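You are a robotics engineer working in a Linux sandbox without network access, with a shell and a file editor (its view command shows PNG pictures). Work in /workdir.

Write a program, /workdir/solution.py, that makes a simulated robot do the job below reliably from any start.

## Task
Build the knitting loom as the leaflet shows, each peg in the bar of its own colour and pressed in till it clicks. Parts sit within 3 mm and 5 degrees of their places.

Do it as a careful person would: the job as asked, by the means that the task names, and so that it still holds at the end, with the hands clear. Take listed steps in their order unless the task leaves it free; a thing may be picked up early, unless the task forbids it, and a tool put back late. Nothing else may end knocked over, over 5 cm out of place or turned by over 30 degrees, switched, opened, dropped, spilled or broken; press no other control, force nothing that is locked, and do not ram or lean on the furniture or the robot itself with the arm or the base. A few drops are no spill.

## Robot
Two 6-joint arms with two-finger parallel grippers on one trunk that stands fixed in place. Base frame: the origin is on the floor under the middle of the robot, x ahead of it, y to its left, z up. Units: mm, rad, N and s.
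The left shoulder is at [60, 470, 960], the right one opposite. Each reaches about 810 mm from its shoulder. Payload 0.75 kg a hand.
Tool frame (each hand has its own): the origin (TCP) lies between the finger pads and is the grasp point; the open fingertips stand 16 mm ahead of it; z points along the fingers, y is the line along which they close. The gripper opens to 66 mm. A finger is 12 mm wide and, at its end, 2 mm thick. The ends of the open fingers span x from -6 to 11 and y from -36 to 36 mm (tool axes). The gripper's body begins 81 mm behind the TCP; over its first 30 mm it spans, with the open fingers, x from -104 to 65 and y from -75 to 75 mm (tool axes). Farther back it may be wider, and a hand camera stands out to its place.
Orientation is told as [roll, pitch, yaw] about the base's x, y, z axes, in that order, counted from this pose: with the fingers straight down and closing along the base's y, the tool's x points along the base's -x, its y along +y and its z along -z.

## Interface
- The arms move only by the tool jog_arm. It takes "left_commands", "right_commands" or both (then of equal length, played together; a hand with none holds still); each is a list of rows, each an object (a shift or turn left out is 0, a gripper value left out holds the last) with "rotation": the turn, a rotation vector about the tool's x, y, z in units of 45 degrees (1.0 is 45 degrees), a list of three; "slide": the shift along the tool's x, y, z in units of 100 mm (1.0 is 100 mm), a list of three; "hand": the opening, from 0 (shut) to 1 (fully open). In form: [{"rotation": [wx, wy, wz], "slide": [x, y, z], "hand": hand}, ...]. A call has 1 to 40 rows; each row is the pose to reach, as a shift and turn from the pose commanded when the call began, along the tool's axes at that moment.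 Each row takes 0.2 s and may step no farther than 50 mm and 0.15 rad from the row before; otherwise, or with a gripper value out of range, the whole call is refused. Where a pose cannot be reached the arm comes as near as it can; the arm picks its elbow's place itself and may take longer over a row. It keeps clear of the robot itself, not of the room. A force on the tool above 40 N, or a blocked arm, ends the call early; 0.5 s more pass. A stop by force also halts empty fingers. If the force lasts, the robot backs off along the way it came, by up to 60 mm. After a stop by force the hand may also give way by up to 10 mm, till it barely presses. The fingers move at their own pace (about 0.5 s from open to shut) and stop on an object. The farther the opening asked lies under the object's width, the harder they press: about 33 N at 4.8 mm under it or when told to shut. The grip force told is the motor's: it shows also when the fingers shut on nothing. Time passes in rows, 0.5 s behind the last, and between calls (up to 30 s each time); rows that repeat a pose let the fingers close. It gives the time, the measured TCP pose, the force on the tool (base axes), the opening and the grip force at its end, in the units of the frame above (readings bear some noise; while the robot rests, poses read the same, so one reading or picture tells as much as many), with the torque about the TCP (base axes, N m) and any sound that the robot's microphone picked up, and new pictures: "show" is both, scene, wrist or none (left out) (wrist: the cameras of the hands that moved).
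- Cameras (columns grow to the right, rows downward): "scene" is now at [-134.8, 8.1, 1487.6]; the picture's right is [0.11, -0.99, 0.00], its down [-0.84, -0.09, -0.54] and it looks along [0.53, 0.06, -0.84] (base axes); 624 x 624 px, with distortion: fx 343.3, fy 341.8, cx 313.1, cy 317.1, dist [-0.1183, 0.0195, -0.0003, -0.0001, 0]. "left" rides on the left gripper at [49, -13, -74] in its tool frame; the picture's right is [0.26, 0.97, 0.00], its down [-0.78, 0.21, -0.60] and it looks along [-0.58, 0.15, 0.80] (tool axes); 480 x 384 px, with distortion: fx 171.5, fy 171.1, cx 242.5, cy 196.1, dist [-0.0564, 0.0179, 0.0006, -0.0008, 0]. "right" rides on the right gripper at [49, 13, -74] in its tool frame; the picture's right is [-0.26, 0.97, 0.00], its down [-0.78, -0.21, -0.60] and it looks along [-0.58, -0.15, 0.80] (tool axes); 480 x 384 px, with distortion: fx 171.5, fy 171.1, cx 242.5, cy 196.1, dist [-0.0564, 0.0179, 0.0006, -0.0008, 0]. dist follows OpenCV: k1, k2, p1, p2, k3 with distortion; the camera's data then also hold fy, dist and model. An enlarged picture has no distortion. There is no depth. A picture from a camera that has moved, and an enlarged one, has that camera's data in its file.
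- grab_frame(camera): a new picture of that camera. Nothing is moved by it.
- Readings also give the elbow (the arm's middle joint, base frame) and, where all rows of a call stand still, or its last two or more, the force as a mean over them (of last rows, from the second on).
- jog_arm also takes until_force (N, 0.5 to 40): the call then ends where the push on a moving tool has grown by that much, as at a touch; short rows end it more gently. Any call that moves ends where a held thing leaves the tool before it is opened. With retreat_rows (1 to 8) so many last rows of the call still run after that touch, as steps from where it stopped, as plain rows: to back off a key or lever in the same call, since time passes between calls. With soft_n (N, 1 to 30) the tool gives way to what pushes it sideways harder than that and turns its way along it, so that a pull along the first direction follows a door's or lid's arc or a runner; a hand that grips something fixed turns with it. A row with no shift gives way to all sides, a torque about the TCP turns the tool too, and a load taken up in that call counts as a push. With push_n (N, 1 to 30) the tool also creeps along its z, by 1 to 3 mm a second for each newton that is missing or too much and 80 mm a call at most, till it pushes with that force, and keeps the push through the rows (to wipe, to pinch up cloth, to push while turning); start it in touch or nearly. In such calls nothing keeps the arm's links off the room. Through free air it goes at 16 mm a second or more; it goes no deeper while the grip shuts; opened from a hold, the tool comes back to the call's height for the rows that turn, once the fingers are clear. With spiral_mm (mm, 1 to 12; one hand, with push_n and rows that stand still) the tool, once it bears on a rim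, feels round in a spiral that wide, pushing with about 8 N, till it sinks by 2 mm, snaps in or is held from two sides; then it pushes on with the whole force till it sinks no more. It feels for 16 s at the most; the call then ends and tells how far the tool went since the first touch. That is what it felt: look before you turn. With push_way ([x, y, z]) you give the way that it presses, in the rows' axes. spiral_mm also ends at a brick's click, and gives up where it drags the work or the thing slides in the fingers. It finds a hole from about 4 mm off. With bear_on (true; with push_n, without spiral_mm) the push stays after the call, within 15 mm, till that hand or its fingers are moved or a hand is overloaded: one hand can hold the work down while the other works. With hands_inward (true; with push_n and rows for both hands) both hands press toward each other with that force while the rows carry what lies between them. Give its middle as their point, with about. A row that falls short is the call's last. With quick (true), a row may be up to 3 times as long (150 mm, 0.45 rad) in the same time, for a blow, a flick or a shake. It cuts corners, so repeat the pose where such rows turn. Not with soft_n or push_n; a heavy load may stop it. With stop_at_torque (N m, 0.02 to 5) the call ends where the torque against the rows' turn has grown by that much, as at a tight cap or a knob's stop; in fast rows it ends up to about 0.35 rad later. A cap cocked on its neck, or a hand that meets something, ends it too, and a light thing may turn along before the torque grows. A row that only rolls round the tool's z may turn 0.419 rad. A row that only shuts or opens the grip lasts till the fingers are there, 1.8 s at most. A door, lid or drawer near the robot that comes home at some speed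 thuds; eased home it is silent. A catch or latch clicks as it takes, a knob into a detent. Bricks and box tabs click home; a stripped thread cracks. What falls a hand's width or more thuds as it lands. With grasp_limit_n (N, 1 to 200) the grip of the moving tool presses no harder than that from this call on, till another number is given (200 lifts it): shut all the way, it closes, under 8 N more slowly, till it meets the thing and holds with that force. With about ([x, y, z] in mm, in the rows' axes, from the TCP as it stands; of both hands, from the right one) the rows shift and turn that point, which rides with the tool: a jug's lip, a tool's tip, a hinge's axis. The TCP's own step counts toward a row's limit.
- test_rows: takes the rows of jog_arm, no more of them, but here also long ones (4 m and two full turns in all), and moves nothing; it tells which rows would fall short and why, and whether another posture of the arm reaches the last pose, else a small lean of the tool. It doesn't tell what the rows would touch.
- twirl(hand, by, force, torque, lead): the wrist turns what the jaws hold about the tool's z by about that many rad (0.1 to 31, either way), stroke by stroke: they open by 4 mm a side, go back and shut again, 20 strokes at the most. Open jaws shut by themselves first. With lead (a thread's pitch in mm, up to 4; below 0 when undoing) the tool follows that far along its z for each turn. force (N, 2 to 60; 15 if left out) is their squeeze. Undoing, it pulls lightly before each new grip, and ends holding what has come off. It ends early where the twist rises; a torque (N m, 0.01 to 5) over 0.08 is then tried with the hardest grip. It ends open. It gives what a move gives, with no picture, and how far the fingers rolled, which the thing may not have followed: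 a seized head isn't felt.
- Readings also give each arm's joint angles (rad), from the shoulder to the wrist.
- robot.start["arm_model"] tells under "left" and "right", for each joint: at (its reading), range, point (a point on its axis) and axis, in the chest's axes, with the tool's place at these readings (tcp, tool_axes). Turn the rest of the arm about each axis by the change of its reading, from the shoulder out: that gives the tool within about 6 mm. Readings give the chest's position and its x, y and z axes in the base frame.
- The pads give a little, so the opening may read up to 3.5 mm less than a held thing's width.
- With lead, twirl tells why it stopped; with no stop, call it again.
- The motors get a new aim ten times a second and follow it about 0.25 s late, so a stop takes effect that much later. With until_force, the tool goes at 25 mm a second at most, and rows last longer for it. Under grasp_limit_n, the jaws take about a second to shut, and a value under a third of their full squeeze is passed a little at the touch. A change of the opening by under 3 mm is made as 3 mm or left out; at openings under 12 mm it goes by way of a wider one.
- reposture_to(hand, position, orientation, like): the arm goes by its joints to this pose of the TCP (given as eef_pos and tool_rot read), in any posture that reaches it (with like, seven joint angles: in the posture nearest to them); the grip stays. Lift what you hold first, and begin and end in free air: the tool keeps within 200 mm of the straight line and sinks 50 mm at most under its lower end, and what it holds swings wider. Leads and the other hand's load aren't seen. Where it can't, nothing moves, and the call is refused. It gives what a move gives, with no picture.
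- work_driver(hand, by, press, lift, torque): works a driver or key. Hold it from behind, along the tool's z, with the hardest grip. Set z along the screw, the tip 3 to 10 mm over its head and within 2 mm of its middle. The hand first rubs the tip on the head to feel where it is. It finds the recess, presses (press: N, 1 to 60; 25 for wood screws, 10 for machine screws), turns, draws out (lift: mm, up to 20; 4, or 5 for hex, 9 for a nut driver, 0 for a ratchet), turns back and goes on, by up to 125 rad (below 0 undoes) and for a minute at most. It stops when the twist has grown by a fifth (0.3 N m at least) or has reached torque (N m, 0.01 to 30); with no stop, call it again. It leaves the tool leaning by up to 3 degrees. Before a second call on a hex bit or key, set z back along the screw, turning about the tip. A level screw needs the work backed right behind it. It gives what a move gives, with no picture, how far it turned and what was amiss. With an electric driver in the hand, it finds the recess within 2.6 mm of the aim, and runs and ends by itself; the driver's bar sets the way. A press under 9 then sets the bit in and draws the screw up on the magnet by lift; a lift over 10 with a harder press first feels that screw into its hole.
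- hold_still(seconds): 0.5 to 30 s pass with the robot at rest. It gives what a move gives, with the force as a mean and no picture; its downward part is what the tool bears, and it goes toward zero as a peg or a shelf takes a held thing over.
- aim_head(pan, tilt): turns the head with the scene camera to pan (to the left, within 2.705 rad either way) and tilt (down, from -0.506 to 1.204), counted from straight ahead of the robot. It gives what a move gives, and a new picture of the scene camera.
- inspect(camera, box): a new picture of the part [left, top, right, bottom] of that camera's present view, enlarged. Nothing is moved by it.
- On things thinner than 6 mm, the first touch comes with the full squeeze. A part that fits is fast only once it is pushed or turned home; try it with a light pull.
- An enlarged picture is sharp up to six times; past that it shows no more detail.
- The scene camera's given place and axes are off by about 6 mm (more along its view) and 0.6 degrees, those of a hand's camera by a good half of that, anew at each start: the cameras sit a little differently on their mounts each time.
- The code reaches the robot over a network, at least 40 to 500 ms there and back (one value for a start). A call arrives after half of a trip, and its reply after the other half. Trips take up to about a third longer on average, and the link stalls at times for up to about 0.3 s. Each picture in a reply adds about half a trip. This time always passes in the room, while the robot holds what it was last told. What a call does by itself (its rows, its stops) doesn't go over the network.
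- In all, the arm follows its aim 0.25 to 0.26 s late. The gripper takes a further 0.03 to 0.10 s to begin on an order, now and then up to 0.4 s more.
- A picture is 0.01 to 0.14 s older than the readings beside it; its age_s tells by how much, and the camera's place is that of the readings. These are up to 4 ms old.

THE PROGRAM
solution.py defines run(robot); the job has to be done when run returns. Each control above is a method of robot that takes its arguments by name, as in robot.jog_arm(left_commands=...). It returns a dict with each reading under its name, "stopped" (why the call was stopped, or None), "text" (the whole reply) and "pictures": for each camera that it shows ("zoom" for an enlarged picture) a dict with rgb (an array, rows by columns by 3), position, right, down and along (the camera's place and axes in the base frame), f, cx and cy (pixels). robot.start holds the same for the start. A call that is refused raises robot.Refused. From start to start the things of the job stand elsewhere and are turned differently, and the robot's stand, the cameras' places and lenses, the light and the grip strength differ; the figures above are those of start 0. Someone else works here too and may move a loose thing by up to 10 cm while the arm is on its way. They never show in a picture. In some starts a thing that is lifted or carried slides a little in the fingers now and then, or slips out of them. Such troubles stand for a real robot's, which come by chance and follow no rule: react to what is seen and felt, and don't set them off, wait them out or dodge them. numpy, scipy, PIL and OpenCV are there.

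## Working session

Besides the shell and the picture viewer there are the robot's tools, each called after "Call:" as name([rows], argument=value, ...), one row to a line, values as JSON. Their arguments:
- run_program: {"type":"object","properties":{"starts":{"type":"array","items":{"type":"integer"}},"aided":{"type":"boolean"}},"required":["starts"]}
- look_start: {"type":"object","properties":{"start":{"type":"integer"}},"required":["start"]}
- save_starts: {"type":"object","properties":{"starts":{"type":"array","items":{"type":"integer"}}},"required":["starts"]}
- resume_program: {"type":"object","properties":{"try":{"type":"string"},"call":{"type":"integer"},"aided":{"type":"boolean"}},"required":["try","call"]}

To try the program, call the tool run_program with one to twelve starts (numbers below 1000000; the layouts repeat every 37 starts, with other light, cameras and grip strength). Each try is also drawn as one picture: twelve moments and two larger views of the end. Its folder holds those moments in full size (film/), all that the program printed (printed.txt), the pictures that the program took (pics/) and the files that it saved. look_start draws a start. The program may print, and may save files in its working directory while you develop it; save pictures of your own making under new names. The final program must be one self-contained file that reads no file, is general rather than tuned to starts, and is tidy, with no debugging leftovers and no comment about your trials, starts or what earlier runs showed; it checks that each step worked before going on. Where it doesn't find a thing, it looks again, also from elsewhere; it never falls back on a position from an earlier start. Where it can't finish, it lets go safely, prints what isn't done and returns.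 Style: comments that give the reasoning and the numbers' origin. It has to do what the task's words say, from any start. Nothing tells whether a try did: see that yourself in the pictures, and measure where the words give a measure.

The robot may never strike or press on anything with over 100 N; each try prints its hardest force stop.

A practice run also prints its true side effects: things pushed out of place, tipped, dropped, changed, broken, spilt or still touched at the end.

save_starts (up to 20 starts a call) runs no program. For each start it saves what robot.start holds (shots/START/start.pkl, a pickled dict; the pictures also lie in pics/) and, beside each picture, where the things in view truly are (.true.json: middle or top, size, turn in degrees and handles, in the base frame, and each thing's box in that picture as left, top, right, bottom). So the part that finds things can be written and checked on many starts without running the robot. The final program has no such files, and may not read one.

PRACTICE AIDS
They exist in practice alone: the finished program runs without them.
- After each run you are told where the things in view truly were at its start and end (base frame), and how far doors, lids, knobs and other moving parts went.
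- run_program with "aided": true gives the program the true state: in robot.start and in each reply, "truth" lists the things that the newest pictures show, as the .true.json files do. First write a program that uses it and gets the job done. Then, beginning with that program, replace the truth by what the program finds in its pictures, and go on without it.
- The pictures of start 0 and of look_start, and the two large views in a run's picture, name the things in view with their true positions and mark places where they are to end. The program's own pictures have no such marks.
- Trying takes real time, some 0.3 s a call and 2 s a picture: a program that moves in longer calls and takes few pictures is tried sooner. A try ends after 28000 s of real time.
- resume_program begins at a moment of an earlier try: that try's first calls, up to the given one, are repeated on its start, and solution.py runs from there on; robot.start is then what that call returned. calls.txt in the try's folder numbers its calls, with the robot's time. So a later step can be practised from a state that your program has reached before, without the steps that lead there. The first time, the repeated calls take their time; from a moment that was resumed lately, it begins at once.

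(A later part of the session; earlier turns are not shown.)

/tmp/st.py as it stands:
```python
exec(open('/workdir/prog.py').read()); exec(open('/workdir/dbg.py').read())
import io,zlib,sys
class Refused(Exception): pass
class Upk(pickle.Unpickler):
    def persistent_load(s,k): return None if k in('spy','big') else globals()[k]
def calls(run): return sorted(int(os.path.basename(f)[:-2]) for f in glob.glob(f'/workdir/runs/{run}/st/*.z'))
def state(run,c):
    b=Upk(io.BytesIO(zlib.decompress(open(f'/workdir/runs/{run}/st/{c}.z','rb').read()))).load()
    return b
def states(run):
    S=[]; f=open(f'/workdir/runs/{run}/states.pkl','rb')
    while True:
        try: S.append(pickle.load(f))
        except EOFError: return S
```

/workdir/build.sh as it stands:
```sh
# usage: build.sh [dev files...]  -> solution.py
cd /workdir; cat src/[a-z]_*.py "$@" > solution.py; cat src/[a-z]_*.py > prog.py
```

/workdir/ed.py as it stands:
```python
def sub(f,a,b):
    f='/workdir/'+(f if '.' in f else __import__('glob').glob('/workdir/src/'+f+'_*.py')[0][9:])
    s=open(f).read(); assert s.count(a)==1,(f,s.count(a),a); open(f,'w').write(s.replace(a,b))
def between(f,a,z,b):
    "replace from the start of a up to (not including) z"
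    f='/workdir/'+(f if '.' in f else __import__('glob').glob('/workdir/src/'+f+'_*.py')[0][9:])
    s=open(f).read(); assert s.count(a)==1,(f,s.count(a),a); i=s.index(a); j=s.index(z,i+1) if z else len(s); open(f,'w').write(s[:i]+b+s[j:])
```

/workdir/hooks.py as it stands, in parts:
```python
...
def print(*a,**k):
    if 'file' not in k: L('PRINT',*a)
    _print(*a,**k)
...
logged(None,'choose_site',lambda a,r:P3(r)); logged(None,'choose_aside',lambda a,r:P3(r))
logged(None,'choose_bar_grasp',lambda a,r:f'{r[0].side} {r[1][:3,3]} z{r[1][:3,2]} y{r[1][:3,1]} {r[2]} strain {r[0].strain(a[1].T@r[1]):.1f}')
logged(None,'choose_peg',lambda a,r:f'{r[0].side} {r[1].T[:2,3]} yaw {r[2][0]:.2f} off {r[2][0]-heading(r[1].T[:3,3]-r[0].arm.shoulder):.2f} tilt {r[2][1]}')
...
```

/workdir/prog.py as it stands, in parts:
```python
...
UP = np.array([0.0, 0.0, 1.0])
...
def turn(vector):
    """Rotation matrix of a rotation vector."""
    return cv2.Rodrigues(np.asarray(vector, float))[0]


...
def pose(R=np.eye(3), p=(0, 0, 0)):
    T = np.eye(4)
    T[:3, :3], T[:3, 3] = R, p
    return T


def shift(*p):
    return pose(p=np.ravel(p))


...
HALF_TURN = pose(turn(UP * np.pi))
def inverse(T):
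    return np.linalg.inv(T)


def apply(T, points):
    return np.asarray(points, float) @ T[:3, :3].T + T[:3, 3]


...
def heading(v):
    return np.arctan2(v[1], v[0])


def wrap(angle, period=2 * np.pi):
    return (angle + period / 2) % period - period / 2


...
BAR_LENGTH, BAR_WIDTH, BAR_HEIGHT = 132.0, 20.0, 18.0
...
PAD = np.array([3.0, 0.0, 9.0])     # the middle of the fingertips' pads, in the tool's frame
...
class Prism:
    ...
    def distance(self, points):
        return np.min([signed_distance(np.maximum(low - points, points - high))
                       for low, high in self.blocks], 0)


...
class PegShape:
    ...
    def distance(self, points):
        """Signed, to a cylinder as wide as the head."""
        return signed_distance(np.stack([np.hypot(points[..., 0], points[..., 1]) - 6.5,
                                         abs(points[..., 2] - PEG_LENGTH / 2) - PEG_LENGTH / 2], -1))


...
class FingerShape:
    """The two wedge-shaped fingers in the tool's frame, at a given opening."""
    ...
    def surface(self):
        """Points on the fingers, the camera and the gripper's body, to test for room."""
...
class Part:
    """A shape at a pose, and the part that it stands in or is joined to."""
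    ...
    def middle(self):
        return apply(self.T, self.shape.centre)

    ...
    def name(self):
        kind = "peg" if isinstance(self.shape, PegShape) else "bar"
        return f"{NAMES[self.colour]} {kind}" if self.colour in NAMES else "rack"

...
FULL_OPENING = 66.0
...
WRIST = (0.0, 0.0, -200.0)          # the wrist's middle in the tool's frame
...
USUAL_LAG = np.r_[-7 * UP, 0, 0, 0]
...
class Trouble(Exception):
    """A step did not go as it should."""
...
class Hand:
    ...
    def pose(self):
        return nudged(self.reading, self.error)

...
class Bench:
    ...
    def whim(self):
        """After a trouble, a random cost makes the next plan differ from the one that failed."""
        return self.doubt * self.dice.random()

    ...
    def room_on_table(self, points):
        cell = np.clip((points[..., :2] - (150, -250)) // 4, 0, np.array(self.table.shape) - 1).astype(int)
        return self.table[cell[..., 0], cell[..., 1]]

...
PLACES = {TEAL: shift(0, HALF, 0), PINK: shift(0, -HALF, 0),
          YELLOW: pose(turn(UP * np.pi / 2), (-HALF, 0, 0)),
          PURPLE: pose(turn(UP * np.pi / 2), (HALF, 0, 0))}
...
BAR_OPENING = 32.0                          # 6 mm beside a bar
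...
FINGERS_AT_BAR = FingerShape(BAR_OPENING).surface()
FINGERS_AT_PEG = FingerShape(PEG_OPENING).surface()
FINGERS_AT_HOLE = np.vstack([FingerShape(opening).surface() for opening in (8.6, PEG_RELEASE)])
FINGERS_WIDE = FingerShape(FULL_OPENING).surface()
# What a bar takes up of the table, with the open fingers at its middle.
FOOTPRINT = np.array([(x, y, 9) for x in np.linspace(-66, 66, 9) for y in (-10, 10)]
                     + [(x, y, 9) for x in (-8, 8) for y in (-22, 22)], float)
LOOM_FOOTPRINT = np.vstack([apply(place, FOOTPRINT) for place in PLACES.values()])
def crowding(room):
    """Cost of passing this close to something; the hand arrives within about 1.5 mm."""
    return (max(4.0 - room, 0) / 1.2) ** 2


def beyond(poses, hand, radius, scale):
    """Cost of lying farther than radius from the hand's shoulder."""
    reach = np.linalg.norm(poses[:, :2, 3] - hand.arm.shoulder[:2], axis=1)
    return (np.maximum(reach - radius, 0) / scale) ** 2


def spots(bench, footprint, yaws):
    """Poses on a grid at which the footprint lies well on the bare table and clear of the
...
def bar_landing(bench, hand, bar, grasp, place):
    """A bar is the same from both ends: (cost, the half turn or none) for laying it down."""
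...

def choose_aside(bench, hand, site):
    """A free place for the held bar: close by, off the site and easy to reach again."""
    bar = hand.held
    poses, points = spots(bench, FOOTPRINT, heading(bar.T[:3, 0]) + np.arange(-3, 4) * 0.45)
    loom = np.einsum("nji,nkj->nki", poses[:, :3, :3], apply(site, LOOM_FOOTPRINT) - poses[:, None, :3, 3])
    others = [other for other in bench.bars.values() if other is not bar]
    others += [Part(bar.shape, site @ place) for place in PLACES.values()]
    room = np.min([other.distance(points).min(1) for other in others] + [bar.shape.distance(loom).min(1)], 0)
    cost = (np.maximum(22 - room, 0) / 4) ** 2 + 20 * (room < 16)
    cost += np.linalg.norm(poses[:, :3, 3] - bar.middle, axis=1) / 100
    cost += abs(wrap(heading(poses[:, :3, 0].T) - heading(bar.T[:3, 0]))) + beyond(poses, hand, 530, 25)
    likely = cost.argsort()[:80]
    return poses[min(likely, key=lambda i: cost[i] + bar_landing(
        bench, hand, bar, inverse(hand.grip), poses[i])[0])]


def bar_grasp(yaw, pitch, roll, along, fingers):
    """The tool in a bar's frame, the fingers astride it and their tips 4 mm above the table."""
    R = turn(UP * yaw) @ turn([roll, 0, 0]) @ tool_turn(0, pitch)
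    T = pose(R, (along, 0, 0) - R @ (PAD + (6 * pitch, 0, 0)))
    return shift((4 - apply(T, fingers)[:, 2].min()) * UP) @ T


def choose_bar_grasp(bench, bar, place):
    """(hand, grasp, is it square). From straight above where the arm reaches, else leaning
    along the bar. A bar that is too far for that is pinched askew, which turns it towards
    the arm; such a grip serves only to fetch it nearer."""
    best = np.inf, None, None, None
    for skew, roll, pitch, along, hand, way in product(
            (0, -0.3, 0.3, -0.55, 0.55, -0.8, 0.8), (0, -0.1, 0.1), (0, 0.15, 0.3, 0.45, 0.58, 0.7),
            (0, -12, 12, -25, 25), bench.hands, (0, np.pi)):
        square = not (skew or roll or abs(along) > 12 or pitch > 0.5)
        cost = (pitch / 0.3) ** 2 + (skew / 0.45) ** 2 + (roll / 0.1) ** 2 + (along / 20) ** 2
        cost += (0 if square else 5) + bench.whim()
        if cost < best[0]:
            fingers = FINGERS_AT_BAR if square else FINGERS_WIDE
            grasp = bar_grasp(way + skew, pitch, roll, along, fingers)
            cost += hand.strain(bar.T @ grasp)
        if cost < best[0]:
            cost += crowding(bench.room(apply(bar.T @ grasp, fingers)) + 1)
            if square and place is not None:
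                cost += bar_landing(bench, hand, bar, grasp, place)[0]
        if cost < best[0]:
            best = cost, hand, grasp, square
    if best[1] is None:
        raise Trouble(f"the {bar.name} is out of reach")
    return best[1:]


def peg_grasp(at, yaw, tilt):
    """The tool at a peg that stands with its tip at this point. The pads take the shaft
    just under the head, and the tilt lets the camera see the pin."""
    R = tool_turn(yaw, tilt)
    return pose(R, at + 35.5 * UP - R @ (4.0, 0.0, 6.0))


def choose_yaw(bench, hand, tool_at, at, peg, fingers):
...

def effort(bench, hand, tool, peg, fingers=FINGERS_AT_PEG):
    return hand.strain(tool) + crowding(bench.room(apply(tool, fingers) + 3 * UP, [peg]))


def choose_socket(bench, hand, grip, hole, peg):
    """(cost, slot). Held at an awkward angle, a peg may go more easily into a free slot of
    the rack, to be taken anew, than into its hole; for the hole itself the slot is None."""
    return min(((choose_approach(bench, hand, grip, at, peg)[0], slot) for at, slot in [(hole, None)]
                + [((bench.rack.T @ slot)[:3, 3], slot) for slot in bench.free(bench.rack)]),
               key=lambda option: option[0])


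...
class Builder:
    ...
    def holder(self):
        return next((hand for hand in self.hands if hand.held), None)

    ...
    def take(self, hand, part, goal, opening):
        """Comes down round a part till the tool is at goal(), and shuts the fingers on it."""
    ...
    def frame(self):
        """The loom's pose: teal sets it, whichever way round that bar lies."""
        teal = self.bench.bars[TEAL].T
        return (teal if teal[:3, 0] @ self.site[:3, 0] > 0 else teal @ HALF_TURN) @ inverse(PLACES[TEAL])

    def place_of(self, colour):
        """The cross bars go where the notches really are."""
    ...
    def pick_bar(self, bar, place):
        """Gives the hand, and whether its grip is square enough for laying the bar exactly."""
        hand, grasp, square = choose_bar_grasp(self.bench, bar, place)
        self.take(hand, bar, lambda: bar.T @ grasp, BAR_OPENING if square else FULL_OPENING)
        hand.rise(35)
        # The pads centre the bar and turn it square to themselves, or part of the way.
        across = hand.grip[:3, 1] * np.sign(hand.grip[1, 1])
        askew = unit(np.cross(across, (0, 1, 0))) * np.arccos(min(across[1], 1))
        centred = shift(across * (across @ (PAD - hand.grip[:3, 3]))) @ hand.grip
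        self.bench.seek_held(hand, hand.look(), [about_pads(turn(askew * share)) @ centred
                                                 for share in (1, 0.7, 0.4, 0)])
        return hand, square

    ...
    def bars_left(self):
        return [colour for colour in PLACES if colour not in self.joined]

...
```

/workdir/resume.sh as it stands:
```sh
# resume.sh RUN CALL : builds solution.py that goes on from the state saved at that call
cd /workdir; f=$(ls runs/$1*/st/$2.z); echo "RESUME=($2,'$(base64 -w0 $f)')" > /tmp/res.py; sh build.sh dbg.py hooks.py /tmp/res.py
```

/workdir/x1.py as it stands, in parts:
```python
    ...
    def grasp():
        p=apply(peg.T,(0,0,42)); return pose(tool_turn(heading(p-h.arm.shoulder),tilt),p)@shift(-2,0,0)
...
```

```bash
cd /workdir && cat runs/03[3-9]_*/log.txt | grep -o "choose_bar_grasp [a-z]* .*\(True\|False\)" | awk '{print $2,$NF}' | sort | uniq -c; cat > /tmp/sim.py <<'E'
exec(open('/tmp/st.py').read())
from multiprocessing import Pool
cv2.setNumThreads(1)
OUTLINE=np.array([(x,y,9) for x in np.linspace(-66,66,23) for y in(-10,10)],float)
def rooms(B,pts,bar):
    o=[min([p.distance(pts).min() for p in ps if p is not bar]+[99]) for ps in(B.pegs,[B.rack],list(B.bars.values()))]
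    return np.array(o)
def one(a):
    run,c,seed=a; rng=np.random.default_rng(seed)
    b=state(run,c); B=b.bench; B.doubt=0
    for p in B.parts: p.__dict__.setdefault('perched',False)
    if b.holder() or not b.bars_left(): return
    for h in B.hands: h.error=h.error*0; h.lag=USUAL_LAG
    colour=b.bars_left()[0]; bar0=B.bars[colour]
    way=lambda:[o for o in B.bars.values() if o is not bar0 and o.colour not in b.joined and o.distance(apply(b.place_of(colour),FOOTPRINT)).min()<12]
    bar=([bar0]+way())[-1]; T0=bar.T
    for _ in range(200):
        a=rng.uniform(0,7); bar.T=shift(rng.uniform(30,100)*np.array([np.cos(a),np.sin(a),0]))@T0; pts=apply(bar.T,OUTLINE)
        if rooms(B,pts,bar).min()>7 and B.room_on_table(pts).min()>5: break
    else: return
    s='%s %d %s %s gap %.0f:'%(run[4:],c,bar.name[:4],bar.T[:2,3].round(),rooms(B,pts,bar).min()); worst=np.full(3,99.); t=time.time(); strain=0
    try:
        for n in range(6):
            first=([bar0]+way())[-1]; place=b.place_of(colour) if first is bar0 else None
            r=choose_bar_grasp(B,first,place); hand,grasp,square=r[:3]; op=r[3] if len(r)>3 else BAR_OPENING if square else FULL_OPENING
            tool=first.T@grasp; strain=max(strain,hand.strain(tool)); skew=wrap(heading(np.cross(grasp[:3,1],UP)),np.pi); pad=apply(tool,PAD)*(1,1,0); T=first.T
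            w=np.full(3,99.)
            for f in np.linspace(0,1,6):
                first.T=shift(pad)@pose(turn(UP*skew*f))@shift(-pad)@T
                w=np.minimum(w,rooms(B,np.r_[apply(first.T,OUTLINE),apply(tool,FingerShape(op+(20-op)*f).surface())],first))
            s+=' %s%s k%.2f p%.2f a%.0f %s'%(hand.side[0],'' if square else '*',skew,np.arccos(-grasp[2,2]),apply(grasp,PAD)[0],w.round())
            worst=np.minimum(worst,w); hand.held,hand.grip=first,inverse(tool)@first.T
            if square and first is bar0 and not way():
                strain=max(strain,min(hand.strain(place@f@grasp) for f in(np.eye(4),HALF_TURN))); break
            aside=choose_aside(B,hand,b.frame() if b.joined else b.site); flip=bar_landing(B,hand,first,inverse(hand.grip),aside)[1]
            first.T=aside@flip; tool=first.T@inverse(hand.grip); w=rooms(B,np.r_[apply(first.T,OUTLINE),apply(tool,FINGERS_AT_BAR)],first); worst=np.minimum(worst,w); strain=max(strain,hand.strain(tool))
            s+=' >%s %s st%.0f;'%(aside[:2,3].round(),w.round(),hand.strain(tool)); hand.held=None
        else: s+=' LOOP'
    except Trouble as e: s+=' FAIL '+str(e)
    return s,worst,n,strain,time.time()-t
jobs=[]
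for d in sorted(glob.glob('/workdir/runs/03[89]_*')):
    run=os.path.basename(d); jobs+=[(run,c,k+1000*len(jobs)) for c in calls(run)[:6] for k in range(int(sys.argv[1]))]
R=[r for r in Pool(2).map(one,jobs) if r]; W=np.array([r[1] for r in R])
print(len(R),'peg<2',(W[:,0]<2).sum(),'rack<-1',(W[:,1]<-1).sum(),'bar<-1',(W[:,2]<-1).sum(),'fail',sum('FAIL' in r[0] for r in R),'loop',sum('LOOP' in r[0] for r in R),'strain>12',sum(r[3]>12 for r in R),'steps',np.bincount([r[2] for r in R]),'time %.1f'%max(r[4] for r in R))
bad=[r for r in R if r[1][0]<2 or r[1][1:].min()<-1 or 'FAIL' in r[0] or 'LOOP' in r[0] or r[3]>12]
for r in bad[:int(sys.argv[2])]: print(' '.join(r[0].replace('.]',']').replace('. ',' ').replace('[ ','[').split())[:250])
E
time python3 /tmp/sim.py 3 25
```

```text
     34 left False
    327 left True
      1 right False
      4 right True
375 peg<2 1 rack<-1 0 bar<-1 2 fail 4 loop 1 strain>12 4 steps [279  88   7   0   0   1] time 3.5
start112 127 purp [633 44] gap 80: l* k0.80 p0.71 a23 [93 80 70] >[496 160] [99 99 59] st0; l k0.00 p0.15 a-1 [99 99 53]
start115 30 pink [397 74] gap 8: l k0.00 p0.30 a-10 [1 3 62]
start115 74 pink [457 213] gap 12: l* k0.30 p0.10 a-25 [70 90 -6] >[352 100] [27 33 24] st0; l k0.00 p0.00 a0 [27 32 33]
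start115 81 pink [462 214] gap 7: l* k0.80 p0.10 a-12 [96 98 -9] >[364 88] [10 18 45] st0; l k0.00 p0.00 a0 [14 19 48]
start119 97 purp [685 76] gap 99: FAIL the purple bar is out of reach
start124 55 yell [289 -12] gap 59: r k0.00 p0.00 a0 [48 60 59] >[292 -56] [40 43 88] st0; r k0.00 p0.00 a0 [40 43 88] >[292 -56] [40 43 88] st0; r k0.00 p0.00 a0 [40 43 88] >[292 -56] [40 43 88] st0; r k0.00 p0.00 a0 [40 43 88] >[292 -56] [40 43 88] 
start113 147 purp [702 142] gap 99: l* k0.80 p0.71 a-23 [99 99 99] >[520 196] [99 99 33] st0; l k0.00 p0.15 a1 [99 99 78]
start113 147 purp [661 74] gap 99: l* k0.30 p0.71 a-22 [99 99 94] >[484 148] [99 99 19] st0; l k0.00 p0.15 a1 [99 99 35]
start114 104 purp [675 46] gap 50: FAIL the purple bar is out of reach
start119 115 purp [675 61] gap 99: FAIL the purple bar is out of reach
start119 115 purp [648 -5] gap 78: FAIL the purple bar is out of reach
start121 118 purp [668 82] gap 99: l* k0.55 p0.71 a-22 [99 99 99] >[484 136] [97 89 23] st0; l k0.00 p0.15 a1 [79 89 18]
real	0m46.105s
user	1m22.615s
sys	0m1.079s
```

```bash
cd /workdir && cat > /tmp/e.py <<'E'
from ed import *
between('f','def choose_aside(','def bar_grasp(','''def choose_aside(bench, hand, site):
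    """A free place for the held bar: close by, off the site and easy to reach again."""
    bar, grasp = hand.held, inverse(hand.grip)
    turns = np.arange(-7, 7) * np.pi / 7
    poses, points = spots(bench, FOOTPRINT, heading(bar.T[:3, 0]) + turns)
    loom = np.einsum("nji,nkj->nki", poses[:, :3, :3], apply(site, LOOM_FOOTPRINT) - poses[:, None, :3, 3])
    others = [other for other in bench.bars.values() if other is not bar]
    others += [Part(bar.shape, site @ place) for place in PLACES.values()]
    room = np.min([other.distance(points).min(1) for other in others] + [bar.shape.distance(loom).min(1)], 0)
    cost = (np.maximum(22 - room, 0) / 4) ** 2 + 100 * (room < 14)
    cost += np.linalg.norm(poses[:, :3, 3] - bar.middle, axis=1) / 100
    cost += abs(wrap(heading(poses[:, :3, 0].T) - heading(bar.T[:3, 0])))
    cost += np.min([beyond(poses, one, 530, 25) for one in bench.hands], 0)
    cost += beyond(poses @ grasp @ shift(WRIST), hand, 530, 20)
    likely = cost.argsort()[:150]
    return poses[min(likely, key=lambda i: cost[i] + effort(
        bench, hand, poses[i] @ grasp, bar, FINGERS_AT_BAR))]


''')
between('f','def choose_bar_grasp(','def peg_grasp(','''def choose_bar_grasp(bench, bar, place):
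    """(hand, grasp, opening, is it square). From straight above where the arm reaches, else
    leaning along the bar. A bar that is too far for that is pinched askew, which swings it
    towards the arm; such a grip serves only to fetch it nearer."""
    best = np.inf, None
    for skew, opening in product((0, -0.3, 0.3, -0.55, 0.55, -0.8, 0.8), (BAR_OPENING, 27, FULL_OPENING, 46)):
        fingers = FingerShape(opening).surface()
        for roll, pitch, along, hand, way in product(
                (0, -0.1, 0.1), (0, 0.15, 0.3, 0.45, 0.58, 0.7, 0.85), (0, -12, 12, -27, 27),
                bench.hands if opening > 26 + 35 * abs(skew) else [], (0, np.pi)):
            square = not (skew or roll or abs(along) > 12 or pitch > 0.5)
            cost = (pitch / 0.3) ** 2 + (skew / 0.45) ** 2 + (roll / 0.1) ** 2 + (along / 20) ** 2
            cost += 5 * (not square) + 4 * (pitch > 0.7) + bench.whim()
            if not square or place is None:
                cost += 10 * (hand.side == "right")     # on its side the rack fills the table
            if cost < best[0]:
                grasp = bar_grasp(way + skew, pitch, roll, along, fingers)
                cost += hand.strain(bar.T @ grasp)
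            if cost < best[0]:
                swung = shift(along, 0, 0) @ pose(turn(UP * skew)) @ shift(-along, 0, 0)
                shut = np.r_[apply(swung, OUTLINE), apply(grasp, FINGERS_SHUT)]
                cost += crowding(min(bench.room(apply(bar.T @ grasp, fingers)),
                                     bench.room(apply(bar.T, shut), [bar])) + 1)
                if square and place is not None:
                    cost += bar_landing(bench, hand, bar, grasp, place)[0]
            if cost < best[0]:
                best = cost, (hand, grasp, opening, square)
    if best[1] is None:
        raise Trouble(f"the {bar.name} is out of reach")
    return best[1]


''')
sub('f','FINGERS_WIDE = FingerShape(FULL_OPENING).surface()\n','FINGERS_SHUT = FingerShape(BAR_WIDTH).surface()\n')
sub('f','''FOOTPRINT = np.array([(x, y, 9) for x in np.linspace(-66, 66, 9) for y in (-10, 10)]
                     + [(x, y, 9) for x in (-8, 8) for y in (-22, 22)], float)''','''OUTLINE = np.array(list(product(np.linspace(-66, 66, 9), (-10, 10), [9])))
FOOTPRINT = np.r_[OUTLINE, list(product((-8, 8), (-22, 22), [9]))]''')
sub('f','# What a bar takes up of the table, with the open fingers at its middle.','# What a bar takes up of the table: alone, and with the open fingers at its middle.')
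between('f','def effort(','def choose_socket','')
sub('f','def beyond(poses, hand','''def effort(bench, hand, tool, part, fingers=FINGERS_AT_PEG):
    """Cost of a pose of the tool at a part. The fingertips may come close to the table."""
    return hand.strain(tool) + crowding(bench.room(apply(tool, fingers) + 3 * UP, [part]))


def beyond(poses, hand''')
sub('g','''        hand, grasp, square = choose_bar_grasp(self.bench, bar, place)
        self.take(hand, bar, lambda: bar.T @ grasp, BAR_OPENING if square else FULL_OPENING)''','''        hand, grasp, opening, square = choose_bar_grasp(self.bench, bar, place)
        self.take(hand, bar, lambda: bar.T @ grasp, opening)''')
sub('hooks.py',"y{r[1][:3,1]} {r[2]} strain","y{r[1][:3,1]} {r[2]} {r[3]} strain")
E
python3 /tmp/e.py && sh build.sh dbg.py hooks.py drops.py && sed -i 's/hand,grasp,square=r\[:3\]; op=.*/hand,grasp,op,square=r/; s/^OUTLINE=/OUTL=/; s/,OUTLINE)/,OUTL)/g; s/a%.0f %s.%(hand/a%.0f o%d %s'"'"'%(hand/; s/PAD)\[0\],w.round/PAD)[0],op,w.round/' /tmp/sim.py && time python3 /tmp/sim.py 6 25
```

```text
750 peg<2 2 rack<-1 0 bar<-1 0 fail 1 loop 0 strain>12 13 steps [562 175  13] time 5.7
start111 145 purp [690 139] gap 99: l* k0.80 p0.85 a9 o66 [99 99 99] >[508 172] [99 99 5] st0; l k0.00 p0.15 a-1 o32 [99 99 43]
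start111 145 purp [696 67] gap 80: FAIL the purple bar is out of reach
start112 127 purp [635 -10] gap 80: r* k-0.80 p0.85 a-24 o66 [-0 1 99] >[484 112] [9 15 1] st4; l k0.00 p0.15 a-1 o32 [76 85 20]
start112 127 purp [660 75] gap 99: l* k0.80 p0.85 a24 o66 [99 99 99] >[508 172] [99 99 74] st0; l k0.00 p0.15 a-1 o32 [99 99 68]
start116 9 yell [313 138] gap 39: l k0.00 p0.00 a0 o32 [94 99 31] >[544 136] [99 99 11] st31; l k0.00 p0.00 a0 o32 [99 99 27]
start116 9 yell [342 72] gap 23: l k0.00 p0.00 a0 o32 [48 48 23] >[544 136] [99 99 11] st31; l k0.00 p0.00 a0 o32 [99 99 27]
start116 9 yell [336 132] gap 22: l k0.00 p0.00 a0 o32 [79 94 10] >[544 136] [99 99 11] st31; l k0.00 p0.00 a0 o32 [99 99 27]
start116 9 yell [351 76] gap 14: l k0.00 p0.00 a0 o32 [48 52 14] >[544 136] [99 99 11] st31; l k0.00 p0.00 a0 o32 [99 99 27]
start116 9 yell [330 113] gap 31: l k0.00 p0.00 a0 o32 [69 88 21] >[544 136] [99 99 11] st31; l k0.00 p0.00 a0 o32 [99 99 27]
start116 150 purp [685 105] gap 99: l* k0.80 p0.85 a-24 o66 [99 99 99] >[508 172] [99 99 5] st0; l k0.00 p0.00 a0 o32 [99 99 50]
start116 150 purp [677 123] gap 99: l* k0.80 p0.85 a3 o66 [99 99 99] >[508 172] [99 99 4] st0; l k0.00 p0.00 a0 o32 [99 99 50]
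start119 97 purp [690 94] gap 99: l* k0.55 p0.85 a-24 o66 [99 99 99] >[520 196] [99 99 6] st0; l k0.00 p0.15 a1 o32 [99 99 55]
start124 135 purp [680 108] gap 99: l* k0.80 p0.85 a-24 o66 [99 99 99] >[532 220] [99 99 99] stinf; l k0.00 p0.15 a1 o32 [99 99 99]
start114 104 purp [681 135] gap 99: l* k0.80 p0.85 a9 o66 [99 99 99] >[520 196] [99 99 32] st0; l k0.00 p0.00 a0 o32 [99 99 99]
start116 63 pink [514 -14] gap 8: l k0.00 p0.45 a-10 o27 [1 5 48]
start116 128 purp [689 150] gap 99: l* k0.80 p0.85 a30 o66 [99 99 99] >[508 172] [99 99 16] st0; l k0.00 p0.00 a0 o32 [99 99 50]
real	3m16.716s
user	5m38.187s
sys	0m4.907s
```

```bash
cd /workdir; wc -l src/*.py; cat build.sh
```

```text
   97 src/a_geom.py
  236 src/b_shapes.py
  276 src/c_vision.py
  255 src/d_hand.py
  312 src/e_bench.py
  271 src/f_plan.py
  467 src/g_build.py
 1914 total
# usage: build.sh [dev files...]  -> solution.py
cd /workdir; cat src/[a-z]_*.py "$@" > solution.py; cat src/[a-z]_*.py > prog.py
```

```bash
cd /workdir; cat src/f_plan.py
```

```text
# ---------------------------------------------------------------- planning
# The leaflet, seen from above: teal and pink lie 90 mm apart, and with teal on the left
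# (+y), yellow crosses them at the near end and purple at the far one.

HALF = SPAN / 2
PLACES = {TEAL: shift(0, HALF, 0), PINK: shift(0, -HALF, 0),
          YELLOW: pose(turn(UP * np.pi / 2), (-HALF, 0, 0)),
          PURPLE: pose(turn(UP * np.pi / 2), (HALF, 0, 0))}
# Its panels 4 to 6, as (the peg's colour, the bar on top there, x, y).
PEG_PANELS = (
    [(colour, bar, x, y) for colour, y in ((PINK, -HALF), (TEAL, HALF))
     for bar, x in ((YELLOW, -HALF), (PURPLE, HALF))],
    [(colour, colour, x, y) for colour, y in ((PINK, -HALF), (TEAL, HALF)) for x in HOLES[1:3]],
    [(colour, colour, x, y) for colour, x in ((PURPLE, HALF), (YELLOW, -HALF)) for y in HOLES[1:3]])
NOTCHES = np.array([(-HALF, 0, BAR_HEIGHT / 2), (HALF, 0, BAR_HEIGHT / 2)])
BAR_OPENING = 32.0                          # 6 mm beside a bar
PEG_OPENING, PEG_RELEASE = 21.0, 17.5       # 4 and 2 mm beside a peg's head
FINGERS_AT_BAR = FingerShape(BAR_OPENING).surface()
FINGERS_AT_PEG = FingerShape(PEG_OPENING).surface()
FINGERS_AT_HOLE = np.vstack([FingerShape(opening).surface() for opening in (8.6, PEG_RELEASE)])
FINGERS_SHUT = FingerShape(BAR_WIDTH).surface()
# What a bar takes up of the table: alone, and with the open fingers at its middle.
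OUTLINE = np.array(list(product(np.linspace(-66, 66, 9), (-10, 10), [9])))
FOOTPRINT = np.r_[OUTLINE, list(product((-8, 8), (-22, 22), [9]))]
LOOM_FOOTPRINT = np.vstack([apply(place, FOOTPRINT) for place in PLACES.values()])


def crowding(room):
    """Cost of passing this close to something; the hand arrives within about 1.5 mm."""
    return (max(4.0 - room, 0) / 1.2) ** 2


def effort(bench, hand, tool, part, fingers=FINGERS_AT_PEG):
    """Cost of a pose of the tool at a part. The fingertips may come close to the table."""
    return hand.strain(tool) + crowding(bench.room(apply(tool, fingers) + 3 * UP, [part]))


def beyond(poses, hand, radius, scale):
    """Cost of lying farther than radius from the hand's shoulder."""
    reach = np.linalg.norm(poses[:, :2, 3] - hand.arm.shoulder[:2], axis=1)
    return (np.maximum(reach - radius, 0) / scale) ** 2


def spots(bench, footprint, yaws):
    """Poses on a grid at which the footprint lies well on the bare table and clear of the
    rack, with its points for each."""
    poses = np.array([flat(x, y, yaw) for x in range(280, 640, 12) for y in range(-80, 320, 12)
                      for yaw in yaws])
    points = np.einsum("nij,kj->nki", poses[:, :3, :3], footprint) + poses[:, None, :3, 3]
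    fine = (bench.room_on_table(points).min(1) > 18) & (bench.rack.distance(points).min(1) > 22)
    fine &= poses[:, 1, 3] < bench.left
    if not fine.any():
        raise Trouble("no free place on the table")
    return poses[fine], points[fine]


def choose_site(bench):
    """Where to build: near the shoulder of the arm that reaches the rack, and square to it,
    as the fingers then pass between the pegs. Bars that lie there must be moved first."""
    poses, points = spots(bench, LOOM_FOOTPRINT, np.arange(-4, 5) * 0.15)
    hand = min(bench.hands, key=lambda hand: max(
        np.linalg.norm(peg.middle - hand.arm.shoulder) for peg in bench.pegs))
    askew = heading(poses[:, :3, 0].T) - heading((poses[:, :3, 3] - hand.arm.shoulder).T)
    cost = beyond(poses, hand, 540, 45) + beyond(poses, bench.hands[0], 500, 30)
    cost += (wrap(askew, np.pi / 2) / 0.4) ** 2
    cost += (np.maximum(40 - bench.room_on_table(points).min(1), 0) / 25) ** 2
    for i, colour in enumerate(PLACES):
        if i:
            cost += bench.bars[colour].distance(points[:, :i * len(FOOTPRINT)]).min(1) < 12
    return poses[cost.argmin()]


def bar_landing(bench, hand, bar, grasp, place):
    """A bar is the same from both ends: (cost, the half turn or none) for laying it down."""
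    def cost(flip):
        turned = wrap(heading((place @ flip)[:3, 0]) - heading(bar.T[:3, 0]))
        room = bench.room(apply(place @ flip @ grasp, FINGERS_AT_BAR), [bar])
        return hand.strain(place @ flip @ grasp) + (turned / 1.2) ** 2 + crowding(room + 1)
    return min(((cost(flip), flip) for flip in (np.eye(4), HALF_TURN)), key=lambda option: option[0])


def choose_aside(bench, hand, site):
    """A free place for the held bar: close by, off the site and easy to reach again."""
    bar, grasp = hand.held, inverse(hand.grip)
    turns = np.arange(-7, 7) * np.pi / 7
    poses, points = spots(bench, FOOTPRINT, heading(bar.T[:3, 0]) + turns)
    loom = np.einsum("nji,nkj->nki", poses[:, :3, :3], apply(site, LOOM_FOOTPRINT) - poses[:, None, :3, 3])
    others = [other for other in bench.bars.values() if other is not bar]
    others += [Part(bar.shape, site @ place) for place in PLACES.values()]
    room = np.min([other.distance(points).min(1) for other in others] + [bar.shape.distance(loom).min(1)], 0)
    cost = (np.maximum(22 - room, 0) / 4) ** 2 + 100 * (room < 14)
    cost += np.linalg.norm(poses[:, :3, 3] - bar.middle, axis=1) / 100
    cost += abs(wrap(heading(poses[:, :3, 0].T) - heading(bar.T[:3, 0])))
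    cost += np.min([beyond(poses, one, 530, 25) for one in bench.hands], 0)
    cost += beyond(poses @ grasp @ shift(WRIST), hand, 530, 20)
    likely = cost.argsort()[:150]
    return poses[min(likely, key=lambda i: cost[i] + effort(
        bench, hand, poses[i] @ grasp, bar, FINGERS_AT_BAR))]


def bar_grasp(yaw, pitch, roll, along, fingers):
    """The tool in a bar's frame, the fingers astride it and their tips 4 mm above the table."""
    R = turn(UP * yaw) @ turn([roll, 0, 0]) @ tool_turn(0, pitch)
    T = pose(R, (along, 0, 0) - R @ (PAD + (6 * pitch, 0, 0)))
    return shift((4 - apply(T, fingers)[:, 2].min()) * UP) @ T


def choose_bar_grasp(bench, bar, place):
    """(hand, grasp, opening, is it square). From straight above where the arm reaches, else
    leaning along the bar. A bar that is too far for that is pinched askew, which swings it
    towards the arm; such a grip serves only to fetch it nearer."""
    best = np.inf, None
    for skew, opening in product((0, -0.3, 0.3, -0.55, 0.55, -0.8, 0.8), (BAR_OPENING, 27, FULL_OPENING, 46)):
        fingers = FingerShape(opening).surface()
        for roll, pitch, along, hand, way in product(
                (0, -0.1, 0.1), (0, 0.15, 0.3, 0.45, 0.58, 0.7, 0.85), (0, -12, 12, -27, 27),
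                bench.hands if opening > 26 + 35 * abs(skew) else [], (0, np.pi)):
            square = not (skew or roll or abs(along) > 12 or pitch > 0.5)
            cost = (pitch / 0.3) ** 2 + (skew / 0.45) ** 2 + (roll / 0.1) ** 2 + (along / 20) ** 2
            cost += 5 * (not square) + 4 * (pitch > 0.7) + bench.whim()
            if not square or place is None:
                cost += 10 * (hand.side == "right")     # on its side the rack fills the table
            if cost < best[0]:
                grasp = bar_grasp(way + skew, pitch, roll, along, fingers)
                cost += hand.strain(bar.T @ grasp)
            if cost < best[0]:
                swung = shift(along, 0, 0) @ pose(turn(UP * skew)) @ shift(-along, 0, 0)
                shut = np.r_[apply(swung, OUTLINE), apply(grasp, FINGERS_SHUT)]
                cost += crowding(min(bench.room(apply(bar.T @ grasp, fingers)),
                                     bench.room(apply(bar.T, shut), [bar])) + 1)
                if square and place is not None:
                    cost += bar_landing(bench, hand, bar, grasp, place)[0]
            if cost < best[0]:
                best = cost, (hand, grasp, opening, square)
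    if best[1] is None:
        raise Trouble(f"the {bar.name} is out of reach")
    return best[1]


def peg_grasp(at, yaw, tilt):
    """The tool at a peg that stands with its tip at this point. The pads take the shaft
    just under the head, and the tilt lets the camera see the pin."""
    R = tool_turn(yaw, tilt)
    return pose(R, at + 35.5 * UP - R @ (4.0, 0.0, 6.0))


def choose_yaw(bench, hand, tool_at, at, peg, fingers):
    """(cost, yaw) for the pose tool_at(yaw) at a peg's place: room for the fingers, a free
    view of the place, and as nearly in the arm's own plane as that allows."""
    best, ahead = (np.inf, None), heading(at - hand.arm.shoulder)
    near = [other for other in bench.pegs if other is not peg and np.linalg.norm(other.T[:3, 3] - at) < 80]
    for off in sorted(np.arange(-15, 16) * 0.09, key=abs):
        T = tool_at(ahead + off)
        cost = (off / 0.45) ** 2 + hand.strain(T) + bench.whim()
        if cost < best[0]:
            eye, points = (T @ hand.camera)[:3, 3], at + np.outer((15, 20, 25), UP)
            cost += 0.3 * sum(hidden_by(other, eye, points).sum() for other in near)
            cost += crowding(bench.room(apply(T, fingers), [peg]))
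            best = min(best, (cost, ahead + off))
    return best


def choose_peg(bench, pegs, hole, busy):
    """(hand, peg, (yaw, tilt)) for filling a hole. The tilt taken at the rack stays at the
    hole, and the hand that is at work is preferred."""
    best = np.inf, None, None, None
    for hand, tilt in product(bench.hands, (0.55, 0.45, 0.65, 0.35, 0.72)):
        there = ((tilt - 0.52) / 0.15) ** 2 + 1.5 * (hand is not busy) + bench.whim()
        if there < best[0]:
            there += choose_yaw(bench, hand, lambda yaw: peg_grasp(hole, yaw, tilt), hole, None,
                                FINGERS_AT_HOLE)[0]
        for peg in pegs:
            if there < best[0]:
                at = peg.T[:3, 3]
                cost, yaw = choose_yaw(bench, hand, lambda yaw: peg_grasp(at, yaw, tilt), at, peg,
                                       FINGERS_AT_PEG)
                if there + cost < best[0]:
                    best = there + cost, hand, peg, (yaw, tilt)
    if best[1] is None:
        raise Trouble("no peg of the right colour within reach")
    return best[1:]


def by_ends(grip):
    return abs(grip[1, 2]) > 0.9


def tilt_of(grip):
    """The tool's tilt at which a peg that is held so stands upright."""
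    return np.inf if by_ends(grip) else np.arctan2(-grip[0, 2], -grip[2, 2])


def over_hole(grip, hole, yaw):
    """The tool when a peg that is held so stands with its tip at this point."""
    R = tool_turn(yaw, tilt_of(grip))
    R = turn(np.cross(R @ grip[:3, 2], UP)) @ R
    return pose(R, hole - R @ grip[:3, 3])


def choose_approach(bench, hand, grip, hole, peg):
    """(cost, yaw). Outside these tilts the camera does not see both the pin and the hole."""
    if not 0.1 < tilt_of(grip) < 1.1:
        return np.inf, None
    return choose_yaw(bench, hand, lambda yaw: over_hole(grip, hole, yaw), hole, peg, FINGERS_AT_HOLE)


# ---------------------------------------------------------------- planning for a fallen peg

def pinch(yaw, pitch, along, aside):
    """The tool in a lying peg's frame, its fingertips 1 mm above the table."""
    tips = FINGERS_AT_PEG[FINGERS_AT_PEG[:, 2] > 0]
    return inverse(LYING) @ shift(0, aside, -3) @ bar_grasp(yaw, pitch, 0, along, tips)


# Leaning 0.62 rad over the head, the gripper's body clears the table by 20 mm, and again by
# 35 mm when it has stood the peg up. Any other pinch serves only to lay the peg down handier.
STANDING_UP = 0.0, -0.62, 12, 0


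def choose_socket(bench, hand, grip, hole, peg):
    """(cost, slot). Held at an awkward angle, a peg may go more easily into a free slot of
    the rack, to be taken anew, than into its hole; for the hole itself the slot is None."""
    return min(((choose_approach(bench, hand, grip, at, peg)[0], slot) for at, slot in [(hole, None)]
                + [((bench.rack.T @ slot)[:3, 3], slot) for slot in bench.free(bench.rack)]),
               key=lambda option: option[0])


def standing_up_costs(bench, hole, peg):
    return {hand: choose_socket(bench, hand, inverse(pinch(*STANDING_UP)), hole, peg)[0]
            for hand in bench.hands}


def choose_pinch(bench, peg, hole):
    """(hand, grasp, opening) for a lying or leaning peg. Pinched askew, it turns square to
    the pads. One that has rolled against something is taken by its ends, near the pads' edge."""
    then, best = standing_up_costs(bench, hole, peg), (60.0, None, None, None)
    ways = [(skew, PEG_OPENING + 18 * abs(skew), [(12, 0), (2, 0)]) for skew in (0, -0.35, 0.35, -0.7, 0.7)]
    for skew, opening, places in ways + [(np.pi / 2, PEG_LENGTH + 10, [(0, 3), (0, -3)])]:
        fingers = FingerShape(opening).surface()
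        for hand, way, pitch, place in product(
                bench.hands, (0.0, np.pi), (-1.0, -0.62, -0.3, 0, 0.3, 0.6), places):
            direct = (way, max(pitch, -0.62), *place) == STANDING_UP and then[hand] < 12
            cost = (skew / 0.4) ** 2 + (then[hand] if direct else 12 + (2 * pitch) ** 4) + bench.whim()
            if cost < best[0]:
                grasp = pinch(way + skew, pitch, *place)
                cost += effort(bench, hand, peg.T @ grasp, peg, fingers)
            if cost < best[0]:
                best = cost, hand, grasp, opening
    if best[1] is None:
        raise Trouble(f"the {peg.name} is out of reach")
    return best[1:]


def choose_peg_aside(bench, hand, hole):
    """Where to let go of the held peg, with the fingers 3 mm clear of the table, so that a
    hand can stand it up from there."""
    peg, grasp = hand.held, pinch(*STANDING_UP)
    lift = shift(max(3 - apply(LYING @ inverse(hand.grip), FINGERS_AT_PEG)[:, 2].min(), 0) * UP)
    poses, points = spots(bench, FOOTPRINT * 0.4, np.arange(16) * np.pi / 8)
    room = np.min([part.distance(points).min(1) for part in bench.standing()], 0)
    poses = poses[(room > 22) & (bench.room_on_table(points).min(1) > 30)]      # it may roll
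    then, best = standing_up_costs(bench, hole, peg), (35.0, None)
    for T, taker in product(bench.dice.permutation(poses)[:3000] @ LYING, bench.hands):
        # Taking it counts threefold, or it would only be laid aside once more.
        laying, taking = lift @ T @ inverse(hand.grip), T @ grasp
        if 3 * (then[taker] + taker.strain(taking)) + hand.strain(laying) < best[0]:
            cost = 3 * (then[taker] + effort(bench, taker, taking, peg)) + effort(bench, hand, laying, peg)
            best = min(best, (cost, T), key=lambda option: option[0])
    if best[1] is None:
        raise Trouble(f"no way to stand the {peg.name} up")
    return lift @ best[1]
```

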